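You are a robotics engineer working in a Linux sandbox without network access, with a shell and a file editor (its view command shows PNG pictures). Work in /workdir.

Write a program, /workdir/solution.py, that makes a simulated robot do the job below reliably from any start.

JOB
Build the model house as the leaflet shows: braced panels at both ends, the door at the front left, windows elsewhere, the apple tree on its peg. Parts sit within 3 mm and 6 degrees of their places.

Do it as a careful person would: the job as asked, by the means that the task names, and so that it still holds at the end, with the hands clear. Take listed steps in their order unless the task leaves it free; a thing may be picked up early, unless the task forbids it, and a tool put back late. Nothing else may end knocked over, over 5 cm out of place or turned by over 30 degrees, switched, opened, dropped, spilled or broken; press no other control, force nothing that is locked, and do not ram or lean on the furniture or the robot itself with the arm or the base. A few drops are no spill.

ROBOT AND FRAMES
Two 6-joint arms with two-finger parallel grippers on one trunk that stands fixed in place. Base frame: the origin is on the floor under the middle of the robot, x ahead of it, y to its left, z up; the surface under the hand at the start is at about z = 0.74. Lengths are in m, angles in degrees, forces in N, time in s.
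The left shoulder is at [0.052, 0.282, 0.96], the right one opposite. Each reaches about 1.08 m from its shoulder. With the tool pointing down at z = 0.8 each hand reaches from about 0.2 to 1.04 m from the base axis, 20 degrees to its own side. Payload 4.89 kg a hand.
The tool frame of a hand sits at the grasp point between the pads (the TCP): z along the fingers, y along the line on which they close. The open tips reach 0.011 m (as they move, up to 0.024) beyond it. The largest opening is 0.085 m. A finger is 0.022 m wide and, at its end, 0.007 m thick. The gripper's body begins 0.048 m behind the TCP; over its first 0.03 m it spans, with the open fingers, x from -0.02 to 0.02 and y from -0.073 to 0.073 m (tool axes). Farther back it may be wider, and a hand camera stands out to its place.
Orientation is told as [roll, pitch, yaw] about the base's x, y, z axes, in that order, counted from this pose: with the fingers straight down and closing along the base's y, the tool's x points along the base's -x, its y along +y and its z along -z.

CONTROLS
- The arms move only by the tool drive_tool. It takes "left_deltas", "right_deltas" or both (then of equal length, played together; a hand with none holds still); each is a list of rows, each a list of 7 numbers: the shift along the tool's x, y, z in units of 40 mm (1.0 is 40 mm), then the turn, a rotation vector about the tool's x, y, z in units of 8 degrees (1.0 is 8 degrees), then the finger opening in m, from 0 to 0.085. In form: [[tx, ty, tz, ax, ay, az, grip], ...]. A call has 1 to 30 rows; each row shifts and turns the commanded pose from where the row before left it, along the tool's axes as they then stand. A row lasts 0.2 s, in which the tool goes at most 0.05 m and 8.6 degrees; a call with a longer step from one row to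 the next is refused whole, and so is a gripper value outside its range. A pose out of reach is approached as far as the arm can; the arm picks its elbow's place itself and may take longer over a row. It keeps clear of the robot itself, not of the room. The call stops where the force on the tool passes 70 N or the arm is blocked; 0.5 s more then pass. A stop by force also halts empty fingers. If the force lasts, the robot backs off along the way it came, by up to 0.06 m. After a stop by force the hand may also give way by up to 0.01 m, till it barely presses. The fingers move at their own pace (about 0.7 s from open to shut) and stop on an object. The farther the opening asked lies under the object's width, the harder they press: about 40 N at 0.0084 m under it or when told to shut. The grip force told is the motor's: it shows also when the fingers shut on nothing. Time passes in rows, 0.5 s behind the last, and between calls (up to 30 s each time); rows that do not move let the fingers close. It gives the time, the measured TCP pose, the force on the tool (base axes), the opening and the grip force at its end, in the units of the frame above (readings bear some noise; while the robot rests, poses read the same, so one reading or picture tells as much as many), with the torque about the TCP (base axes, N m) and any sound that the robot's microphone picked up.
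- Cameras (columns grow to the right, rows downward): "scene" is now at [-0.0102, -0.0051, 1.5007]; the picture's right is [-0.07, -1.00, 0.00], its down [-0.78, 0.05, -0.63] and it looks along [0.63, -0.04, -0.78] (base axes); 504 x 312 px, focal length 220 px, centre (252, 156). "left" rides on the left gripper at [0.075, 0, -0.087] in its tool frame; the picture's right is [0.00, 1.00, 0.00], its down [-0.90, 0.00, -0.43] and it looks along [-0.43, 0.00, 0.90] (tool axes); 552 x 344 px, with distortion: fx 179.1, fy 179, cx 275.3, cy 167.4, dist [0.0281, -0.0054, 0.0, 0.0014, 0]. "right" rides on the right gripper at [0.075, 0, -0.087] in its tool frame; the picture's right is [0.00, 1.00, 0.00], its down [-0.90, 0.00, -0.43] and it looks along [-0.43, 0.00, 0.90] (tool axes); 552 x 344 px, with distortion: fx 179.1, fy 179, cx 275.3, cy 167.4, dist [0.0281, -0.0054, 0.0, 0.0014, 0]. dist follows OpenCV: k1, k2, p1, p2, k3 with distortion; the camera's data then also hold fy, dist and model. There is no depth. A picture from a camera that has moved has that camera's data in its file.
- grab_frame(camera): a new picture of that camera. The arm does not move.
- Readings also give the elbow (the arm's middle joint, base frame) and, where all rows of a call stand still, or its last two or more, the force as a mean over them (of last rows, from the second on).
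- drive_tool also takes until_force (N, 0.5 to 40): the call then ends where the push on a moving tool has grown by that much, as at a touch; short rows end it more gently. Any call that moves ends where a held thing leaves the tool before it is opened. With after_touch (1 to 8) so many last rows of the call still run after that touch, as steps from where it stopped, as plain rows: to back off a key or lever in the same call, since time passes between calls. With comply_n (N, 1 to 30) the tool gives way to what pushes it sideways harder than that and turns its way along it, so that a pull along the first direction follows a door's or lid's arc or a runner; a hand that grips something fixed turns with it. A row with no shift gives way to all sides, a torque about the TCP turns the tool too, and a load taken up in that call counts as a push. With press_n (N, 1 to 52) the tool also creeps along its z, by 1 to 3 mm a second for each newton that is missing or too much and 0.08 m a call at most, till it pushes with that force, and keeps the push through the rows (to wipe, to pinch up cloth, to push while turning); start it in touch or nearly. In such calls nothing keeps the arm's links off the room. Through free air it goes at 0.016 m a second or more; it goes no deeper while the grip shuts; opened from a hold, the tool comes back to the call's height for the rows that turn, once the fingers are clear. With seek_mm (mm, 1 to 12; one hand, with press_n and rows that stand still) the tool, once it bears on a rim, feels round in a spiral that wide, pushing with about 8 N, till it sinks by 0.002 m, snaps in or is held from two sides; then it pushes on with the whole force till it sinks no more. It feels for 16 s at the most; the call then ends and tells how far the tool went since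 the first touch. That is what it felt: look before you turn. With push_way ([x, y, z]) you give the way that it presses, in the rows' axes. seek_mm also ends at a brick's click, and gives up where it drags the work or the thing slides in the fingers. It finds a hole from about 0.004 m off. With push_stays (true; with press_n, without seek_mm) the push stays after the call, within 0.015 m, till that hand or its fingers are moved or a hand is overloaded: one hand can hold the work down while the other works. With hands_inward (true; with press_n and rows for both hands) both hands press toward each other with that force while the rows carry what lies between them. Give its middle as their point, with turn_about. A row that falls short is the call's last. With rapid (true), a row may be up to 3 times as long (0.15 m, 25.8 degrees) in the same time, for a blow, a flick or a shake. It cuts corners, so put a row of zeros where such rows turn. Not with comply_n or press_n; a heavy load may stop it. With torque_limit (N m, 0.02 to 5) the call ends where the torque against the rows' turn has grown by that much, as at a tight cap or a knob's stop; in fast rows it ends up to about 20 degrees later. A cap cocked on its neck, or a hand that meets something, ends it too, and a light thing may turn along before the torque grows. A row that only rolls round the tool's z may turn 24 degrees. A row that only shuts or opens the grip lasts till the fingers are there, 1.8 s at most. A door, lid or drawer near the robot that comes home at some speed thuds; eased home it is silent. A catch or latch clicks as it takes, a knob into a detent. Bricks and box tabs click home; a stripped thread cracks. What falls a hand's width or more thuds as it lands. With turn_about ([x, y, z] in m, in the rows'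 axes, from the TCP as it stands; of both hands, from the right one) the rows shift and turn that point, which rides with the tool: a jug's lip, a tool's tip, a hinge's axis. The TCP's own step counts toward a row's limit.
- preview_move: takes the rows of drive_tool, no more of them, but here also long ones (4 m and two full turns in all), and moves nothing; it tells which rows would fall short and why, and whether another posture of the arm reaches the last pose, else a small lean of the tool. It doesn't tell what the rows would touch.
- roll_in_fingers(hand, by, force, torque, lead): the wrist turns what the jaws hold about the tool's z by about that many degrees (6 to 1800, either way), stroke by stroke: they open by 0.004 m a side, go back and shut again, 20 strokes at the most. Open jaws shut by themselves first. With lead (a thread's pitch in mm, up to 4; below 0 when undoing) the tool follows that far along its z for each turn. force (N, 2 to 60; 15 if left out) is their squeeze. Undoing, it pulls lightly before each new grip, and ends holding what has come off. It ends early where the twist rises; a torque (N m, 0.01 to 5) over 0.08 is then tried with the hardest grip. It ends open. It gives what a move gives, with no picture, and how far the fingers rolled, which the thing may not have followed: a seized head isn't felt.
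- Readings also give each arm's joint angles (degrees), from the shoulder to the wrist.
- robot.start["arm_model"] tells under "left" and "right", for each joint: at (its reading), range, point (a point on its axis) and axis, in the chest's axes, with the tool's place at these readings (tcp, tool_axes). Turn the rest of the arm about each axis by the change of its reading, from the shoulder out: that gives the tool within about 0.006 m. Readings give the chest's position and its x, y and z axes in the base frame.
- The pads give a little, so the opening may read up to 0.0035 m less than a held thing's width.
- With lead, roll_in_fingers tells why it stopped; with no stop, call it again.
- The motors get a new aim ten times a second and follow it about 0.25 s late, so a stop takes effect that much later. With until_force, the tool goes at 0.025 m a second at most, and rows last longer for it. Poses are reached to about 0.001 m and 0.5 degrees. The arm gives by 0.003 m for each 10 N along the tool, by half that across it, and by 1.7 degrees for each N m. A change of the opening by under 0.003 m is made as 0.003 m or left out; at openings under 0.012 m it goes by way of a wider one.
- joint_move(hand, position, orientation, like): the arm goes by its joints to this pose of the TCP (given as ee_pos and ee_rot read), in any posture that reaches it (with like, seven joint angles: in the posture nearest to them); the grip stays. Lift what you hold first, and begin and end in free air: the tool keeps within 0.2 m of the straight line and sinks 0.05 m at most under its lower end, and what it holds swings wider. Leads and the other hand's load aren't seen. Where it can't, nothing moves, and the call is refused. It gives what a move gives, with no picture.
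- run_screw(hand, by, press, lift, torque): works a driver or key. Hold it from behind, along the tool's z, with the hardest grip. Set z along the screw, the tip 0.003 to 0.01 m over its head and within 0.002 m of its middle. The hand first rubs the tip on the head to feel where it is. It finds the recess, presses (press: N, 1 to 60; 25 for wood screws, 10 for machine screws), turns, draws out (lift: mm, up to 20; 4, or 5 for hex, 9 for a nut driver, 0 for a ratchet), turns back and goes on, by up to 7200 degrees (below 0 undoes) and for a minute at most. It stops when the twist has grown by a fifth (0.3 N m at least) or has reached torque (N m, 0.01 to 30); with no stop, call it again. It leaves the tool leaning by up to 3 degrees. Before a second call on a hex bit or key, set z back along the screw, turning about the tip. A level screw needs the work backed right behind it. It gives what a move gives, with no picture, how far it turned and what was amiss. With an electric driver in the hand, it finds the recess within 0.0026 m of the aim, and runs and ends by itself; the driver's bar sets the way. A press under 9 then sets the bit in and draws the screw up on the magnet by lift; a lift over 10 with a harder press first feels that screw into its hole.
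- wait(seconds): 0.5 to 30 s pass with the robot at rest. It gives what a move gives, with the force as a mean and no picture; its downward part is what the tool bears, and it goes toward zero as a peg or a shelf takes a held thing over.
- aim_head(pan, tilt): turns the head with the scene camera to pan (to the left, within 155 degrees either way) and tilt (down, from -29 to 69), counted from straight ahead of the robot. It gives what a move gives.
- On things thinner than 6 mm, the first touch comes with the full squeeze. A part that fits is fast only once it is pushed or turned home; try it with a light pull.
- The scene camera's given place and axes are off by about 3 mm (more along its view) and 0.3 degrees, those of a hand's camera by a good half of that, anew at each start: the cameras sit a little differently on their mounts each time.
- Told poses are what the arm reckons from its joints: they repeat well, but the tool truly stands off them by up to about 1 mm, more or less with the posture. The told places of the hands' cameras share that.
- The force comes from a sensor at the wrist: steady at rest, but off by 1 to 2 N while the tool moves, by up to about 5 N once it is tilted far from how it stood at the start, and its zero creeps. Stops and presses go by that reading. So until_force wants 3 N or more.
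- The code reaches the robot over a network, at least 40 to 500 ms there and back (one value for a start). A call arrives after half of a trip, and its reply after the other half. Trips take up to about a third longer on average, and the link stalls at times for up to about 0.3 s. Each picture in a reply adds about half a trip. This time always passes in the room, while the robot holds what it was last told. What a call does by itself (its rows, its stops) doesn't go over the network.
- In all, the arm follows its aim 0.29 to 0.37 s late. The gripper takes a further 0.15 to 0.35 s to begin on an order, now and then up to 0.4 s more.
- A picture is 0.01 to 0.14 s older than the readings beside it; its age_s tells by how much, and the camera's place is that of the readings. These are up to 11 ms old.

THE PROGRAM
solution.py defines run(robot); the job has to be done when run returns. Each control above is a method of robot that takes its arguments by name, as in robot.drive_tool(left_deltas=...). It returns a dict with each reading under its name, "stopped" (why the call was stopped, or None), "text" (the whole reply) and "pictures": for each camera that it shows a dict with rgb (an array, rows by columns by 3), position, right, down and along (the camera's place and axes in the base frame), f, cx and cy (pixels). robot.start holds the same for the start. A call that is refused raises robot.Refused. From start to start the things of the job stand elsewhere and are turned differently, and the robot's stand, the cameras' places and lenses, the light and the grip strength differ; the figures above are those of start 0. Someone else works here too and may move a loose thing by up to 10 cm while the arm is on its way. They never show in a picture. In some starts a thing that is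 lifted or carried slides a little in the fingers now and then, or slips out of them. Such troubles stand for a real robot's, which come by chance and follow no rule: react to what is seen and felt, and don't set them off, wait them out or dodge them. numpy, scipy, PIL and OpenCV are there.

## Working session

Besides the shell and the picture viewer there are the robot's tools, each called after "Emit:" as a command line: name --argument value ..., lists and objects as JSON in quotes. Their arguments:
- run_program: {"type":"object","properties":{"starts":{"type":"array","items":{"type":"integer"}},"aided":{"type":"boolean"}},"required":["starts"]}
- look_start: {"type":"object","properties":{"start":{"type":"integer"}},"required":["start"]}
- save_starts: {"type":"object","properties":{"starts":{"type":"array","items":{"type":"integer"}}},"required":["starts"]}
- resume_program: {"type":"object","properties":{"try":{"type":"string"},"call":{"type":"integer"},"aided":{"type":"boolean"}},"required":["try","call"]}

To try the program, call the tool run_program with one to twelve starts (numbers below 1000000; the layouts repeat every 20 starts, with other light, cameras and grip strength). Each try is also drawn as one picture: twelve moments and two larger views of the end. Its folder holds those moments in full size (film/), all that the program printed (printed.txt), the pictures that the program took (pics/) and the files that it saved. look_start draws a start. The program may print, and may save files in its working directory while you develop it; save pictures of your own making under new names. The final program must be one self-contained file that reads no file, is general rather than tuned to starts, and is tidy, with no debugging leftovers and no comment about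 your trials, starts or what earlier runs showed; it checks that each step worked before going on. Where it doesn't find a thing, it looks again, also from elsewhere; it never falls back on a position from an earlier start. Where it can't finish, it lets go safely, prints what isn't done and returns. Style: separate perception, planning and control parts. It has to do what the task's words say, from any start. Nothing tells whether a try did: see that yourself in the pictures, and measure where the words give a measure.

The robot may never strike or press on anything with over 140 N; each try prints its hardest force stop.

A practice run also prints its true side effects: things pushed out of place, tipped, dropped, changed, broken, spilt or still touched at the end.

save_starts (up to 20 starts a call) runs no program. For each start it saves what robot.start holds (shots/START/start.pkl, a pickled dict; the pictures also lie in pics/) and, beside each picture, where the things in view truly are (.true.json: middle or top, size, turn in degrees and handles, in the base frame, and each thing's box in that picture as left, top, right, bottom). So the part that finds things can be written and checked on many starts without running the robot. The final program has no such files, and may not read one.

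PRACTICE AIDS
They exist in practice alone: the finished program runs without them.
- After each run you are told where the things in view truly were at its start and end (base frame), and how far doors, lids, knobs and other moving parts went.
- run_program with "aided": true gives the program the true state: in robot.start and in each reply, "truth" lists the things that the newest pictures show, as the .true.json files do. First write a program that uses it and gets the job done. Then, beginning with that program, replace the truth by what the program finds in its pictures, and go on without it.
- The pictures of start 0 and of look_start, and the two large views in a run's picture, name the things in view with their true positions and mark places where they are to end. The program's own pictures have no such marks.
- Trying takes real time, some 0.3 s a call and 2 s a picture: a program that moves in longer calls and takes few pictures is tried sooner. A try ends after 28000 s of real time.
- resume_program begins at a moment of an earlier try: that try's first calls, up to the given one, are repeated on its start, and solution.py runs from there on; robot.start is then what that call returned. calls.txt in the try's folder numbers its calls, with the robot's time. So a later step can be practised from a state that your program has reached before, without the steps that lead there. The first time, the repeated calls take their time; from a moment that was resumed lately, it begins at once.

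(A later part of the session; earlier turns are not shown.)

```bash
        """Free places on the table for a part, near it and toward the base."""
        scene = self.scene
        grid = np.dstack(np.meshgrid(np.arange(0.2, 0.9, 0.01), np.arange(-0.7, 0.7, 0.01), TABLE_Z))
        taken = scene.relief([part]).widened(0.005).level(grid) > TABLE_Z + MM
        room = 0.01 * cv2.distanceTransform(np.uint8(~taken), cv2.DIST_L2, 5) - part.shape.radius
        edge = within(scene.table, grid) - part.shape.radius
        away = np.linalg.norm(grid - part.middle(), axis=2)
        costs = (away + 0.8 * np.linalg.norm(grid - scene.base.middle(), axis=2)
                 + 5 * np.maximum(0.075 - room, 0) + 5 * np.maximum(0.09 - edge, 0))
        costs[(room < 0.015) | (edge < 0.02) | (scene.stands(part) & (away < 0.1))] = np.inf
        spots = []
        while len(spots) < count and np.isfinite(costs.min()):
            spots.append(grid[np.unravel_index(costs.argmin(), costs.shape)])
            costs[np.linalg.norm(grid - spots[-1], axis=2) < 0.09] = np.inf
        return spots

    @staticmethod
    def lying_at(shape, rest, spots):
        """Poses of a shape in one of its rests, on the spots and turned all ways."""
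        centred = shifted(rest, -carry(rest, shape.middle) * (1, 1, 0))
        return np.array([upright(*spot, yaw) @ centred for spot in spots for yaw in range(0, 360, 30)])

    def viewpoints(self, arm, point, distance, yaws=(45, 135, -135, -45), lean=12):
        """Poses from which an arm's camera sees a point from several sides, above the fingers."""
        relief = self.scene.relief().widened(0.02)
        x, y, _ = point - arm.linkage.foot
        sight = turn(Y, -12) @ Z
        for yaw in sorted(yaws):
            rotation = turn(UP, np.degrees(np.arctan2(y, x)) + yaw) @ turn(Y, -lean) @ TOOL_DOWN
            tool = frame(rotation, point - rotation @ (distance * sight + CAMERA_AT))
            tool = raised(tool, max(0, 0.03 - relief.clearance(carry(tool, hand_cloud(WIDEST)))))
            if self.reaches(arm, relief, [tool]) is not None:
                yield tool

    def route(self, arm, goal, others=()):
        """The way to a pose: straight up, across above everything on the way, and straight down."""
        start, cloud = arm.pose, hand_cloud(max(arm.width, arm.opening))
        if arm.load:
            cloud = np.vstack([cloud, carry(arm.hold, arm.load.shape.cloud)])
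        relief = self.scene.relief([arm.load], others).widened(0.012)
        rolls = [(arm.linkage.posture(pose) or [0])[0] for pose in (start, goal)]
        first, last = (pose @ upright(yaw=roll) for pose, roll in zip((start, goal), rolls))
        across = np.linalg.norm(goal[:2, 3] - start[:2, 3])
        turning = turn_between(first, last) + abs(rolls[1] - rolls[0])
        count = 1 + int(max(across / 0.018, turning / 4))
        poses = [blend(first, last, s) @ upright(yaw=-np.interp(s, (0, 1), rolls))
                 for s in np.linspace(0, 1, count + 1)]
        heights = []
        for pose in poses:
            points, posture = carry(pose, cloud), arm.linkage.posture(pose)
            clearances = [relief.clearance(points) - 0.018, points[:, 2].min() - FLYING_HEIGHT]
            if posture:
                clearances.append(relief.clearance(arm_cloud(posture[1])) - 0.02)
            heights.append(pose[2, 3] - min(0, *clearances))
        steps = np.abs(np.arange(count + 1)[:, None] - np.arange(count + 1))
        heights = (np.array(heights) - 0.015 * np.maximum(steps - 1, 0)).max(1)
        flight = [raised(pose, height - pose[2, 3]) for pose, height in zip(poses, heights)]
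        return [flight[0], *flight[:-1:2], flight[-1], flight[-1], goal]
E
sed -i 's/^import copy/import collections\nimport copy/' src/a_geometry.py
cat > src/e_control.py <<'E'


# =============================================================================
# Control
# =============================================================================

class Mishap(Exception):
    """A step went otherwise than planned; the scene has to be looked at again."""


class Arm:
    """One arm with its hand and camera. While it has a load, hold is that part's pose in the tool."""

    def __init__(self, robot, side):
        self.robot, self.side, self.sign = robot, side, 1 if side == "left" else -1
        self.linkage = Linkage(robot.start["arm_model"][side], np.array(robot.start["chest position"]))
        self.home = tool_pose((0.33, 0.58 * self.sign, 1.1), (0, 0, 0))
        self.mount, self.opening = np.eye(4), WIDEST
        self.load = self.grip = self.hold = None
        self.read(robot.start)

    def read(self, reply):
        self.pose = tool_pose(reply[f"{self.side}_ee_pos"], reply[f"{self.side}_ee_rot"])
        self.width = reply[f"{self.side}_width"]
        if self.load:
            self.load.pose = self.pose @ self.hold

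    def hand(self):
        return Thing(hand_at(self.width), self.pose)

    def drive(self, goals, stride=0.045, **options):
        """Drives the tool through poses, and gives the reason if it was stopped."""
        rows, last = [], self.pose
        for goal in goals:
            count = 1 + int(max(np.linalg.norm(goal[:3, 3] - last[:3, 3]) / stride, turn_between(last, goal) / 8.4))
            poses = [blend(last, goal, share) for share in np.linspace(0, 1, count + 1)]
            for before, after in zip(poses, poses[1:]):
                step = inverse(before) @ after
                rows.append([*step[:3, 3] / 0.04, *turn_vector(step[:3, :3]) / 8, self.opening])
            last = goal
        for first in range(0, len(rows), 30):
            reply = self.robot.drive_tool(**{f"{self.side}_deltas": np.array(rows[first:first + 30]).tolist()},
                                          **options)
            self.read(reply)
            if self.load and (self.width < self.grip.width - 0.005 or "left the tool" in (reply["stopped"] or "")):
                part, self.load = self.load, None
                raise Mishap(f"the {part.kind.name} slipped out of the fingers", part)
            if reply["stopped"]:
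                return reply["stopped"]
        return None

    def go(self, *goals):
        """Moves through free air."""
        stopped = self.drive(goals)
        short = np.linalg.norm(self.pose[:3, 3] - goals[-1][:3, 3]) > 0.006 or turn_between(self.pose, goals[-1]) > 3
        if stopped or short:
            raise Mishap(f"the {self.side} hand did not get where it was sent", self.load)

    def feel(self, goal, stride=0.004, force=4):
        """Moves gently until it gets there or touches something; true at a touch."""
        return self.drive([goal], stride, until_force=force) is not None

    def set_fingers(self, opening):
        self.opening = float(opening)
        self.drive([self.pose])

    def close_on(self, part, grip):
        self.set_fingers(0)
        if abs(self.width - grip.width) > 0.0035:
            self.set_fingers(grip.opening)
            raise Mishap(f"the fingers did not close on the {part.kind.name} as planned", part)
        self.load, self.grip, self.hold = part, grip, inverse(grip.pose)

    def release(self):
        """Opens the fingers and draws them back from the part."""
        self.load = None
        self.set_fingers(self.grip.opening)
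        self.go(backed(self.pose, self.grip.retreat))

    def look(self, others):
        picture = self.robot.grab_frame(camera=self.side)["pictures"][self.side]
        return View(picture, self.mount, [self.hand(), *others])
E
cat > src/f_job.py <<'E'


class Builder:
    """Does the job step by step, and takes stock whenever a step goes wrong."""

    SURVEY = ((0.50, 0.42, 8), (0.78, 0.45, 5), (0.72, 0.10, 5), (0.50, 0.10, 8))
    HOVER = 0.018

    def __init__(self, robot):
        self.arms = [Arm(robot, "right"), Arm(robot, "left")]
        self.scene = Scene()
        self.planner = Planner(self.scene, self.arms)

    def other(self, arm):
        return self.arms[1 - self.arms.index(arm)]

    def travel(self, arm, goal, opening=None, alone=True):
        """Takes a hand to a pose by a safe route, with the other arm out of the way unless it is needed."""
        other = self.other(arm)
        if alone:
            self.park(other)
        route = self.planner.route(arm, goal, [other.hand()])
        if opening is not None and opening > arm.opening:
            arm.go(route[0])
        if opening is not None:
            arm.opening = float(opening)
        arm.go(*route)

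    def park(self, arm):
        if np.linalg.norm(arm.pose[:3, 3] - arm.home[:3, 3]) > 0.02:
            self.travel(arm, arm.home, alone=False)

    def look(self, arm):
        return arm.look([self.other(arm).hand()])

    # --- Looking -------------------------------------------------------------

    def survey(self, shift=0.0):
        """Pictures of the whole table from above."""
        views = []
        for arm in self.arms:
            for x, y, pitch in self.SURVEY:
                self.travel(arm, tool_pose((x - shift, (y + shift) * arm.sign, 1.08), (0, pitch, 0)), WIDEST)
                views.append(self.look(arm))
        return views

    def look_around(self, point, distance=0.24, arm=None, **options):
        """Close pictures of a place from several sides, by the arm that can get round it best."""
        nearest = sorted([arm] if arm else self.arms, key=lambda a: np.linalg.norm(point - a.linkage.foot))
        rounds = [(a, list(self.planner.viewpoints(a, point, distance, **options))) for a in nearest]
        arm, tools = max(rounds, key=lambda r: len(r[1]))
        views = []
        for tool in tools:
            self.travel(arm, tool, WIDEST)
            views.append(self.look(arm))
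        return views

    def first_look(self):
        """Finds the table and everything on it, and calibrates both hand cameras on the base."""
        scene, views = self.scene, []
        order = [scene.leaflet, scene.base, scene.rack]
        order += sorted((p for p in scene.parts if p not in scene.racked.values()), key=lambda p: -p.shape.radius)
        for shift in (0.0, 0.12, -0.04):
            views += self.survey(shift)
            scene.table = find_table(views)
            for thing in order:
                if scene.table and thing.pose is None:
                    scene.locate(thing, views, [], fallen=shift != 0)
            if all(thing.pose is not None for thing in order):
                break
        if scene.base.pose is None or scene.rack.pose is None:
            raise Stuck("the base or the rack is not to be seen")
        for arm in reversed(self.arms):
            self.calibrate(arm)
        views = self.look_around(scene.rack.middle(), 0.28, lean=20)
        scene.follow(scene.rack, views)
        scene.sort_panels(views)

    def calibrate(self, arm):
        base = self.scene.base
        views = self.look_around(base.middle(), 0.21, arm, lean=0)
        views += self.look_around(base.middle(), 0.3, arm, yaws=(-90, 0, 90), lean=20)
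        for view in views:
            view.expect(self.scene.backdrop([base]))
        mount, pose, fit = find_mount(base.shape, base.pose, views)
        if len(views) >= 3 and fit.matched > 0.6:
            arm.mount = mount
            self.scene.move(base, pose)

    def measure(self, thing, view):
        if not self.scene.follow(thing, [view]):
            raise Mishap(f"the {thing.kind.name} is not where it was", thing)

    def measure_load(self, arm):
        """Measures how the part sits in the fingers."""
        view = self.look(arm).expect(self.scene.backdrop([arm.load]))
        arm.load.pose = find_held(arm.load.shape, arm.pose @ arm.hold, view, arm.pose)
        arm.hold = inverse(arm.pose) @ arm.load.pose

    # --- Handling parts ------------------------------------------------------

    def take(self, part, move):
        """Grips a part; false if a close look shows that the move has to be planned anew."""
        arm, grip, before = move.arm, move.grip, part.pose
        self.travel(arm, backed(part.pose @ grip.pose, grip.retreat), grip.opening)
        self.measure(part, self.look(arm))
        if np.linalg.norm(part.pose[:3, 3] - before[:3, 3]) > 0.004 or turn_between(part.pose, before) > 6:
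            return False
        self.reach_for(arm, part, grip)
        self.scene.free(part)
        return True

    def reach_for(self, arm, part, grip):
        tool = part.pose @ grip.pose
        arm.go(backed(tool, grip.retreat - 0.01))
        if arm.feel(tool, 0.005) and np.linalg.norm(arm.pose[:3, 3] - tool[:3, 3]) > 0.003:
            raise Mishap(f"the fingers met something on their way to the {part.kind.name}", part)
        arm.close_on(part, grip)

    def lower(self, arm, goal, entry):
        """Lowers the load into its place, and gives how far above it the load came to a halt."""
        tool = goal @ inverse(arm.hold)
        if not arm.feel(raised(tool, entry + 0.005), 0.005):
            arm.feel(raised(tool, -0.003), 0.003 if entry < 0.03 else 0.004)
        if arm.load.pose[2, 3] - goal[2, 3] > 1.5 * MM:
            self.measure_load(arm)
        return arm.load.pose[2, 3] - goal[2, 3]

    def install(self, seat, part, move):
        scene, arm = self.scene, move.arm
        twin = inverse(scene.target(seat)) @ move.goal
        self.travel(arm, raised(move.goal @ move.grip.pose, max(seat.entry + self.HOVER, 0.05)), WIDEST)
        view = self.look(arm)
        for thing in [scene.base] + [scene.seated[s] for s in seat.on]:
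            self.measure(thing, view)
        if not self.take(part, move):
            return
        goal = scene.target(seat) @ twin
        self.travel(arm, raised(goal @ inverse(arm.hold), seat.entry + self.HOVER))
        for attempt in range(4):
            self.measure_load(arm)
            height = self.lower(arm, goal, seat.entry)
            if height < 2 * MM:
                break
            arm.drive([arm.pose], press_n=10, seek_mm=4)
            if arm.load.pose[2, 3] - goal[2, 3] < 2 * MM:
                break
            arm.go(raised(arm.pose, seat.entry + self.HOVER - height))
        else:
            raise Mishap(f"the {part.kind.name} does not go into its place", part)
        arm.release()
        part.pose, scene.seated[seat] = goal, part
        self.measure(part, self.look(arm))

    def build(self):
        scene = self.scene
        self.first_look()
        for seat in SEATS:
            while seat not in scene.seated:
                goals = twins(seat.kind, scene.target(seat))
                parts = sorted((p for p in scene.loose() if p.kind is seat.kind),
                               key=lambda p: np.linalg.norm(p.middle() - scene.base.middle()))
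                for part in parts:
                    move = self.planner.direct(part, goals, seat.entry + self.HOVER, 40)
                    if move:
                        self.install(seat, part, move)
                        break
                else:
                    raise Stuck("no plan for " + seat.kind.name)
        for arm in self.arms:
            self.park(arm)


class Stuck(Exception):
    """The job cannot be finished."""


def run(robot):
    Builder(robot).build()
E
cat > src/z_debug.py <<'E'


# ---- development hooks (never part of the final program) ----
import json, time, traceback, pickle, os
np.set_printoptions(precision=2, suppress=True, linewidth=200)
_log = open('log.txt', 'w'); _st = dict(n=0, clock=0, truth=None, b=None, view=None, t0=time.time())
def log(*a): print('%6.1f' % _st['clock'], *a, file=_log, flush=True)
def pp(p): return '(%.1f %.1f %.1f y%.1f t%.1f)' % (*(p[:3, 3] * 1000), yaw_of(p), tilt_of(p))
def dd(a, b):
    d = inverse(a) @ b; return 'd[%.2f %.2f %.2f|%.1f %.1f %.1f]' % (*(d[:3, 3] * 1000), *turn_vector(d[:3, :3]))
def true_near(th):
    if not _st['truth'] or th.pose is None: return ''
    c = th.middle(); T = [t for t in _st['truth'] if th.kind.name.split()[0] in t['name']]
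    if not T: return ''
    t = min(T, key=lambda t: np.linalg.norm(c - t['centre']))
    return 'TRUE off %s yaw %.0f tilt %s' % (np.round((np.array(t['centre']) - c) * 1000, 1), wrap(t['yaw'] - yaw_of(th.pose), 360 / th.kind.folds), t['tilt'])
def hook(cls, name):
    def deco(f):
        orig = getattr(cls, name) if not isinstance(cls, dict) else cls[name]
        def w(*a, **k): return f(orig, *a, **k)
        if isinstance(cls, dict): cls[name] = w
        else: setattr(cls, name, w)
    return deco
def snap():
    s = _st['b'].scene
    every = [s.leaflet, s.base, s.rack] + s.parts
    return dict(poses=[t.pose for t in every], table=None if s.table is None else (s.table.pose, s.table.shape.high),
                seated={SEATS.index(k): s.parts.index(v) for k, v in s.seated.items()}, racked={k: s.parts.index(v) for k, v in s.racked.items()},
                arms=[(a.pose, a.width, a.mount, a.hold, s.parts.index(a.load) if a.load else None) for a in _st['b'].arms], truth=_st['truth'])
class Spy:
    def __init__(s, r): s._r = r; s.start = r.start; _st['truth'] = r.start.get('truth')
    def __getattr__(s, n):
        f = getattr(s._r, n)
        def w(**k):
            r = f(**k); _st['clock'] = r.get('clock', _st['clock']); _st['truth'] = r.get('truth', _st['truth']); _st['reply'] = r; _st['calls'] = _st.get('calls', 0) + 1
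            if n == 'grab_frame':
                p = r['pictures'][k['camera']]; _st['n'] += 1
                cv2.imwrite('p%03d.png' % _st['n'], np.asarray(p['rgb'], np.uint8)[:, :, ::-1])
                pickle.dump(dict({a: b for a, b in p.items() if a != 'rgb'}, side=k['camera'], state=snap()), open('p%03d.pkl' % _st['n'], 'wb'))
            elif r.get('stopped') and 'changed by as much' not in r['stopped'] or 'seek_mm' in k or r.get('sound'):
                log('   CALL', _st['calls'], r.get('stopped'), r.get('sound'), [l for l in r['text'].split('\n') if 'seek' in l or 'felt' in l][:2] if 'seek_mm' in k else '')
            return r
        return w
@hook(Builder, '__init__')
def _(o, self, robot): _st['b'] = self; o(self, Spy(robot))
@hook(Scene, 'locate')
def _(o, self, th, views, *a, **k):
    r = o(self, th, views, *a, **k)
    log('locate', th.kind.name, r, 'p%d' % _st['n'], *((pp(th.pose), np.array(judge(th.shape, th.pose, views, patches=1500)), true_near(th)) if r else ())); return r
@hook(Scene, 'follow')
def _(o, self, th, views, *a, **k):
    b = th.pose; r = o(self, th, views, *a, **k)
    log('  follow', th.kind.name, r, 'p%d' % _st['n'], dd(b, th.pose), np.array(judge(th.shape, th.pose, views, new=False, patches=1500)), 'e%.2f' % edge_share(th.shape, th.pose, views), true_near(th)); return r
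@hook(globals(), 'find_mount')
def _(o, s, p, views):
    r = o(s, p, views); log('mount', len(views), dd(np.eye(4), r[0]), pp(r[1]), r[2].matched); return r
@hook(Builder, 'measure_load')
def _(o, self, arm):
    b = arm.load.pose; r = o(self, arm)
    log('  held', 'p%d' % _st['n'], dd(b, arm.load.pose), 'w%.4f' % arm.width, true_near(arm.load)); return r
@hook(Builder, 'lower')
def _(o, self, arm, goal, *a, **k):
    r = o(self, arm, goal, *a, **k); log('  lower h=%.1f' % (r * 1000), dd(goal, arm.load.pose), 'F', _st['reply'].get(arm.side + '_force'), true_near(arm.load)); return r
@hook(Builder, 'install')
def _(o, self, seat, part, move):
    log('install', SEATS.index(seat), part.kind.name, move.arm.side, 'grip', move.grip.pose[:3, 3] * 1000, 'lean %.0f' % lean_of(part.pose @ move.grip.pose), 'call', _st.get('calls'), 'real %.0f' % (time.time() - _st['t0'])); return o(self, seat, part, move)
@hook(globals(), 'run')
def _(o, robot):
    try: o(robot)
    except Exception as e:
        log(traceback.format_exc()); print('EXC', repr(e)[:200])
    s = _st['b'].scene; print('seated', len(s.seated), 'real %.0f' % (time.time() - _st['t0']))
E
cat > build.py <<'E'
import glob,sys
F=sorted(glob.glob('/workdir/src/[a-y]*.py'),key=lambda f:(f.split('/')[-1][0],f.split('/')[-1][1]!='_',f))
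if 'final' not in sys.argv: F+=['/workdir/src/z_debug.py']+[a for a in sys.argv[1:]]
s=''.join(open(f).read() for f in F); compile(s,'solution.py','exec'); open('/workdir/solution.py','w').write(s); print(len(s.split('\n')),'lines')
E
python - <<'E'
s=open('dev.py').read()
s=s.replace("Thing(Kind('hand',hand_shape(round(min(v.w,0.085),3)),1),v.told@inverse(CAMT))","Thing(hand_at(v.w),v.told@inverse(CAMT))")
s+='''
class FakeRobot:
    def __init__(s,n=0): s.start=pickle.load(open(f'/workdir/shots/{n%20}/start.pkl','rb'))
def restore(run,n,B=None):
    """builder state and view of picture n of a run"""
    d=glob.glob(f'/workdir/runs/{run}*')[0]; p=pickle.load(open(f'{d}/p{n:03d}.pkl','rb')); p['rgb']=cv2.imread(f'{d}/p{n:03d}.png')[:,:,::-1]; st=p['state']
    arms=st['arms']; i=0 if p['side']=='right' else 1
    v=View(p,arms[i][2],[Thing(hand_at(a[1]),a[0]) for a in (arms[i],arms[1-i])]); v.state=st; v.arm=i
    if B is not None:
        s=B.scene
        for t,q in zip([s.leaflet,s.base,s.rack]+s.parts,st['poses']): t.pose=q
        if st['table']: s.table=Thing(Shape([box(*(2000*st['table'][1][:2]),(-30,0),TABLE)]),st['table'][0])
        s.seated={SEATS[k]:s.parts[j] for k,j in st['seated'].items()}; s.racked={k:s.parts[j] for k,j in st['racked'].items()}
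        for a,(pose,w,m,h,l) in zip(B.arms,arms): a.pose,a.width,a.mount,a.hold,a.load=pose,w,m,h,(None if l is None else s.parts[l])
    return v
'''
open('dev.py','w').write(s)
E
cat > t_plan.py <<'E'
from dev import *
for s in map(int,sys.argv[1:]):
    B=Builder(FakeRobot(s)); sc=B.scene
    vs=[V(f'008_start{s}/{side}{k}') for side in('left','right') for k in range(4)]
    sc.table=find_table(vs); t0=time.time()
    order=[sc.leaflet,sc.base,sc.rack]+sorted((p for p in sc.parts if p not in sc.racked.values()),key=lambda p:-p.shape.radius)
    print([sc.locate(t,vs,[],False) for t in order],time.time()-t0)
    sc.sort_panels(vs); print([p.kind.name for p in sc.racked.values()])
    for seat in SEATS:
        t0=time.time()
        for part in sorted((p for p in sc.loose() if p.kind is seat.kind),key=lambda p:np.linalg.norm(p.middle()-sc.base.middle())):
            m=B.planner.direct(part,twins(seat.kind,sc.target(seat)),seat.entry+.018,40)
            if m: break
        if m: print(part.kind.name,m.arm.side,m.grip.pose[:3,3]*1000,'w%.0f lean %.0f cost %.2f ret %.0f t%.1f'%(m.grip.width*1000,lean_of(m.goal@m.grip.pose),m.grip.cost,m.grip.retreat*1000,time.time()-t0))
        else: print(part.kind.name,'NONE',time.time()-t0)
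        sc.free(part); part.pose=sc.target(seat); sc.seated[seat]=part
E
python t_plan.py 5
```

```text
[True, True, True, True, True, True, True, True, True, True, True, True, True, False, True, True, True] 20.98842144012451
['door panel', 'window panel', 'braced panel', 'window panel', 'braced panel', 'window panel']
post right [ 0.  0. 60.] w22 lean 0 cost 0.39 ret 67 t1.9
post right [ 0.  0. 60.] w22 lean 0 cost 0.39 ret 67 t1.3
post right [ 0.  0. 60.] w22 lean 0 cost 0.39 ret 67 t1.4
post right [ 0.  0. 60.] w22 lean 0 cost 0.39 ret 67 t1.9
post right [ 0.  0. 60.] w22 lean 0 cost 0.39 ret 67 t1.5
post right [ 0.  0. 60.] w22 lean 0 cost 0.39 ret 67 t0.0
braced panel right [ 0.  0. 54.] w12 lean 0 cost 0.33 ret 52 t0.9
braced panel right [ 0.  0. 54.] w12 lean 0 cost 0.33 ret 52 t0.5
window panel right [ 0.  0. 54.] w12 lean 0 cost 0.33 ret 52 t0.8
window panel right [ 0.  0. 54.] w12 lean 0 cost 0.33 ret 52 t0.5
window panel right [ 0.  0. 54.] w12 lean 0 cost 0.33 ret 52 t0.7
door panel right [ 0.  0. 54.] w12 lean 0 cost 0.33 ret 52 t1.1
loft floor left [ 0.  0. 33.] w16 lean 0 cost 0.45 ret 33 t1.0
gable right [ 0.  0. 44.] w14 lean 0 cost 0.34 ret 58 t0.4
gable right [ 0.  0. 44.] w14 lean 0 cost 0.34 ret 58 t0.5
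roof left [ 0.   0.  91.2] w18 lean 0 cost 0.50 ret 34 t1.2
ridge strip right [ 0.   0.  26.6] w16 lean 0 cost 0.50 ret 40 t0.7
chimney left [ 0.  0. 34.] w24 lean 0 cost 0.35 ret 48 t0.6
chimney left [ 0.  0. 34.] w24 lean 0 cost 0.35 ret 48 t0.6
apple tree right [ 0.    0.   61.74] w41 lean 0 cost 0.57 ret 51 t4.2
```

```bash
cd /workdir && wc -l src/*.py && cat build.py && cat src/a_geometry.py
```

```text
  333 src/a_geometry.py
   33 src/b2_colours.py
  184 src/b_kit.py
  195 src/c2_search.py
  165 src/c3_scene.py
  282 src/c_perception.py
  205 src/d2_planning.py
   57 src/d_kinematics.py
   82 src/e_control.py
  179 src/f_job.py
   72 src/z_debug.py
 1787 total
import glob,sys
F=sorted(glob.glob('/workdir/src/[a-y]*.py'),key=lambda f:(f.split('/')[-1][0],f.split('/')[-1][1]!='_',f))
if 'final' not in sys.argv: F+=['/workdir/src/z_debug.py']+[a for a in sys.argv[1:]]
s=''.join(open(f).read() for f in F); compile(s,'solution.py','exec'); open('/workdir/solution.py','w').write(s); print(len(s.split('\n')),'lines')
"""Builds the model house of the leaflet with a two-armed robot.

The file has five parts: geometry, the kit (shapes and places of the parts),
perception, planning, and control with the job itself.
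Lengths are in metres and angles in degrees; shapes are drawn in millimetres.
"""
import collections
import copy
import functools
import itertools

import cv2
import numpy as np
from scipy.optimize import linear_sum_assignment
from scipy.spatial import ConvexHull
from scipy.spatial.transform import Rotation

# =============================================================================
# Geometry
# =============================================================================

MM = 0.001
UP = np.array([0.0, 0.0, 1.0])


def unit(v):
    return v / np.maximum(np.linalg.norm(v, axis=-1, keepdims=True), 1e-12)


def wrap(angle, period=360.0):
    return (angle + period / 2) % period - period / 2


def frame(rotation=np.eye(3), position=(0, 0, 0)):
    pose = np.eye(4)
    pose[:3, :3] = rotation
    pose[:3, 3] = position
    return pose


def turn(axis, angle):
    """Rotation matrix of so many degrees about a unit axis."""
    return cv2.Rodrigues(np.radians(angle) * np.asarray(axis, float))[0]


def turns(vectors):
    """Rotation matrices of many rotation vectors."""
    return Rotation.from_rotvec(vectors, degrees=True).as_matrix()


def frames(rotations, positions):
    poses = np.tile(np.eye(4), (len(rotations), 1, 1))
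    poses[:, :3, :3], poses[:, :3, 3] = rotations, positions
    return poses


def upright(x=0.0, y=0.0, z=0.0, yaw=0.0):
    return frame(turn(UP, yaw), (x, y, z))


def inverse(pose):
    return frame(pose[:3, :3].T, -pose[:3, :3].T @ pose[:3, 3])


def carry(pose, points):
    """Points moved by a pose, or by each of many poses."""
    points = np.asarray(points)
    shift = pose[..., :3, 3] if points.ndim == 1 else pose[..., None, :3, 3]
    return points @ np.swapaxes(pose[..., :3, :3], -1, -2) + shift


def shifted(pose, offset):
    return frame(pose[:3, :3], pose[:3, 3] + offset)


def raised(pose, height):
    return shifted(pose, UP * height)


def nudged(pose, step, pivot):
    """The pose shifted by step[:3] and turned by the rotation vector step[3:] about a point."""
    rotation = turn(step[3:], 1.0)
    return frame(rotation @ pose[:3, :3], pivot + rotation @ (pose[:3, 3] - pivot) + step[:3])


def turn_vector(rotation):
    return np.degrees(Rotation.from_matrix(rotation).as_rotvec())


def turn_between(a, b):
    """Angle from one pose's orientation to another's."""
    cosine = (np.sum(a[:3, :3] * b[:3, :3]) - 1) / 2
    return np.degrees(np.arccos(np.clip(cosine, -1, 1)))


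def swing(a, b):
    """The shortest rotation that brings direction a onto direction b."""
    axis = np.cross(a, b)
    if np.linalg.norm(axis) < 1e-9:
        axis = np.cross(a, np.eye(3)[np.argmin(np.abs(a))])
    return turn(unit(axis), np.degrees(np.arccos(np.clip(a @ b, -1, 1))))


def blend(a, b, share):
    rotation = turn(turn_vector(b[:3, :3] @ a[:3, :3].T), share)
    return frame(rotation @ a[:3, :3], a[:3, 3] + share * (b[:3, 3] - a[:3, 3]))


def yaw_of(pose):
    return np.degrees(np.arctan2(pose[1, 0] - pose[0, 1], pose[0, 0] + pose[1, 1]))


def tilt_of(pose):
    return np.degrees(np.arccos(np.clip(pose[2, 2], -1, 1)))


class Solid:
    """A convex body of one material: the hull of some points, given in millimetres."""

    def __init__(self, points, material):
        points = np.asarray(points, float) * MM
        hull = ConvexHull(points)
        planes = []
        for plane in hull.equations:
            if not any(np.abs(plane - other).max() < 1e-6 for other in planes):
                planes.append(plane)
        planes = np.array(planes)
        self.points = points[hull.vertices]
        self.normals, self.offsets = planes[:, :3], -planes[:, 3]
        self.material = material
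        self.touch = np.abs(self.points @ self.normals.T - self.offsets) < 1e-7

    def gap(self, points):
        """Distance of points from the body, never overrated; negative inside."""
        return (points @ self.normals.T - self.offsets).max(-1)

    def hit(self, origin, rays, shrink=0.0):
        """Where rays from one origin enter the body, in ray lengths; inf where they miss."""
        room = (self.offsets - shrink - self.normals @ origin).astype(rays.dtype)
        slope = np.tensordot(self.normals.astype(rays.dtype), rays, (1, -1))
        room = room.reshape((-1,) + (1,) * (slope.ndim - 1))
        with np.errstate(divide="ignore", invalid="ignore"):
            way = room / slope
        enter = np.where(slope < 0, way, -np.inf).max(0)
        leave = np.where(slope >= 0, way, np.inf).min(0)
        return np.where((enter < leave) & (enter > 0), enter, np.inf)

    def centroid(self):
        inner = self.points.mean(0)
        corners = self.points[ConvexHull(self.points).simplices] - inner
        return inner + np.average(corners.sum(1) / 4, axis=0, weights=np.abs(np.linalg.det(corners)))

    def edges(self):
        """Both ends and both face normals of each edge."""
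        shared = self.touch.T.astype(int) @ self.touch
        for i, j in zip(*np.nonzero(np.triu(shared, 1) >= 2)):
            ends = self.points[self.touch[:, i] & self.touch[:, j]]
            yield ends[0], ends[-1], self.normals[i], self.normals[j]

    def skin(self, spacing):
        """Points spread over the faces, with their normals and the area each stands for."""
        points, normals, areas = [], [], []
        for normal, on_face in zip(self.normals, self.touch.T):
            corners = self.points[on_face]
            u = unit(min(corners[1:] - corners[0], key=np.linalg.norm))
            axes = np.array([u, np.cross(normal, u)])
            flat = (corners - corners[0]) @ axes.T
            low, high = flat.min(0), flat.max(0)
            counts = np.maximum(1, np.round((high - low) / spacing)).astype(int)
            lines = [a + (np.arange(n) + 0.5) / n * (b - a) for a, b, n in zip(low, high, counts)]
            grid = corners[0] + np.array(list(itertools.product(*lines))) @ axes
            grid = grid[self.gap(grid) < 1e-7]
            grid = grid if len(grid) else corners.mean(0, keepdims=True)
            points.append(grid)
            normals.append(np.tile(normal, (len(grid), 1)))
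            areas.append(np.full(len(grid), ConvexHull(flat).volume / len(grid)))
        return np.vstack(points), np.vstack(normals), np.concatenate(areas)


def box(x, y, z, material):
    """A box; each extent is a (low, high) pair, or a size that is centred on zero."""
    spans = [s if np.ndim(s) else (-s / 2, s / 2) for s in (x, y, z)]
    return Solid(list(itertools.product(*spans)), material)


def around(middle, size):
    return middle - size / 2, middle + size / 2


def prism(x, outline, material):
    """An outline in y and z, drawn out along x."""
    return Solid([(u, v, w) for u in x for v, w in outline], material)


def lathe(profile, material, at=(0, 0), sides=14):
    """A turned body around a vertical axis, from (radius, height) pairs."""
    angles = np.arange(sides) * 2 * np.pi / sides
    return Solid([(at[0] + r * np.cos(a), at[1] + r * np.sin(a), z)
                  for r, z in profile for a in angles], material)


def ball(middle, radius, material, height=None, rings=6, sides=12):
    """A sphere, or a flattened one if half its height is given."""
    angles = (np.arange(rings) + 0.5) * np.pi / rings
    profile = [(radius * np.sin(a), middle[2] + (height or radius) * np.cos(a)) for a in angles]
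    return lathe(profile, material, middle[:2], sides)


def slotted(size, z, columns, rows, slot, material):
    """The boxes that make up a plate with a grid of rectangular holes."""
    def between(length, middles, width):
        cuts = [-length / 2] + [end for m in middles for end in around(m, width)] + [length / 2]
        return list(zip(cuts[::2], cuts[1::2]))

    boxes = [box(size[0], y, z, material) for y in between(size[1], rows, slot[1])]
    return boxes + [box(x, around(y, slot[1]), z, material)
                    for y in rows for x in between(size[0], columns, slot[0])]


class Shape:
    """A rigid thing made of convex solids; paints are regions that recolour its surface."""

    def __init__(self, solids, paints=(), spacing=0.004):
        self.solids, self.paints, self.spacing = list(solids), list(paints), spacing
        self.corners = np.vstack([s.points for s in self.solids])
        self.low, self.high = self.corners.min(0), self.corners.max(0)
        self.middle = (self.low + self.high) / 2
        self.radius = np.linalg.norm(self.corners - self.middle, axis=1).max()

    def gap(self, points):
        return np.min([s.gap(points) for s in self.solids], axis=0)

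    def painted(self, points, materials):
        for paint in self.paints:
            materials = np.where(paint.gap(points) < 0, paint.material, materials)
        return materials

    def hit(self, origin, rays, shrink=0.0):
        """Way to the first hit of each ray, and the material there."""
        ways = np.array([s.hit(origin, rays, shrink) for s in self.solids])
        way = ways.min(0)
        materials = np.array([s.material for s in self.solids])[ways.argmin(0)]
        points = origin + rays * np.where(np.isfinite(way), way, 0)[..., None]
        return way, self.painted(points, materials)

    def outline(self):
        """Points on the outer edges: places, directions and the normals of both faces."""
        rows = []
        for solid in self.solids:
            for a, b, one, two in solid.edges():
                length = np.linalg.norm(b - a)
                count = max(1, int(round(length / (0.5 * self.spacing))))
                shares = (np.arange(count) + 0.5) / count
                rows += [(a + s * (b - a), (b - a) / length, one, two) for s in shares]
        points, along, one, two = np.array(rows).transpose(1, 0, 2)
        cosine = np.sum(one * two, 1, keepdims=True)
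        probes = (one + two, unit(two - cosine * one) - 0.2 * one, unit(one - cosine * two) - 0.2 * two)
        free = np.all([self.gap(points + 0.2 * MM * p) > 0 for p in probes], axis=0)
        return points[free], along[free], one[free], two[free]

    def skin(self):
        """Points on the open faces, in shuffled order: places, normals, areas and materials."""
        skins = [s.skin(self.spacing) for s in self.solids]
        points, normals, areas = (np.concatenate(column) for column in zip(*skins))
        materials = np.concatenate([np.full(len(k[0]), s.material) for s, k in zip(self.solids, skins)])
        free = np.all([self.gap(points + d * MM * normals) > 0 for d in (0.2, 3, 8, 17, 26)], axis=0)
        order = np.random.default_rng(0).permutation(np.flatnonzero(free))
        return points[order], normals[order], areas[order], self.painted(points, materials)[order]

    def cloud(self):
        """Points on all corners, edges and faces, for collision tests."""
        points = np.vstack([self.corners, self.outline[0], self.skin[0]])
        return points[np.unique(np.rint(points / (0.75 * self.spacing)), axis=0, return_index=True)[1]]

    def balance(self):
        """The centre of mass."""
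        volumes = [ConvexHull(s.points).volume for s in self.solids]
        return np.average([s.centroid() for s in self.solids], axis=0, weights=volumes)

    def rests(self):
        """The poses in which it can lie on the plane z = 0, the upright one first."""
        hull = Solid(self.corners / MM, None)
        poses = [np.eye(4)]
        for normal, offset in zip(hull.normals, hull.offsets):
            below = self.balance + normal * (offset - normal @ self.balance)
            if normal[2] > -0.999 and hull.gap(below) < 1e-6:
                poses.append(frame(swing(normal, -UP), UP * offset))
        return np.array(poses)


class Relief:
    """A map of the highest surface above each point of the table, to the millimetre."""

    ORIGIN, SIZE = np.array([0.0, -1.0]), np.array([1400, 2000])

    def __init__(self, things, level):
        self.heights = np.full(self.SIZE, level, np.float32)
        for thing in things:
            for solid in thing.shape.solids:
                self.add(solid, thing.pose)

    def add(self, solid, pose):
        cells = (carry(pose, solid.points)[:, :2] - self.ORIGIN) / MM
        low = np.clip(cells.min(0), 0, self.SIZE).astype(int)
        high = np.clip(cells.max(0) + 2, 0, self.SIZE).astype(int)
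        x, y = (np.float32(o + MM * np.arange(a, b)) for o, a, b in zip(self.ORIGIN, low, high))
        top, bottom = np.inf, -np.inf
        for normal, offset in zip(solid.normals @ pose[:3, :3].T, solid.offsets):
            nx, ny, nz, room = np.float32([*normal, offset + normal @ pose[:3, 3]])
            level = (room - nx * x[:, None] - ny * y) / (nz if abs(nz) > 1e-4 else np.copysign(1e-4, nz))
            top, bottom = (top, np.maximum(bottom, level)) if np.signbit(nz) else (np.minimum(top, level), bottom)
        window = self.heights[low[0]:high[0], low[1]:high[1]]
        np.maximum(window, np.where(top >= bottom, top, 0), out=window)

    def widened(self, margin):
        """The same map with everything on it broader by a margin."""
        size = 2 * round(margin / MM) + 1
        wider = copy.copy(self)
        wider.heights = cv2.dilate(self.heights, np.ones((size, size), np.uint8))
        return wider

    def level(self, points):
        cells = np.clip(np.rint((points[..., :2] - self.ORIGIN) / MM).astype(int), 0, self.SIZE - 1)
        return self.heights[cells[..., 0], cells[..., 1]]

    def clearance(self, points):
        """How far a set of points, or each of many sets, could sink before it touches."""
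        return (points[..., 2] - self.level(points)).min(-1)
```

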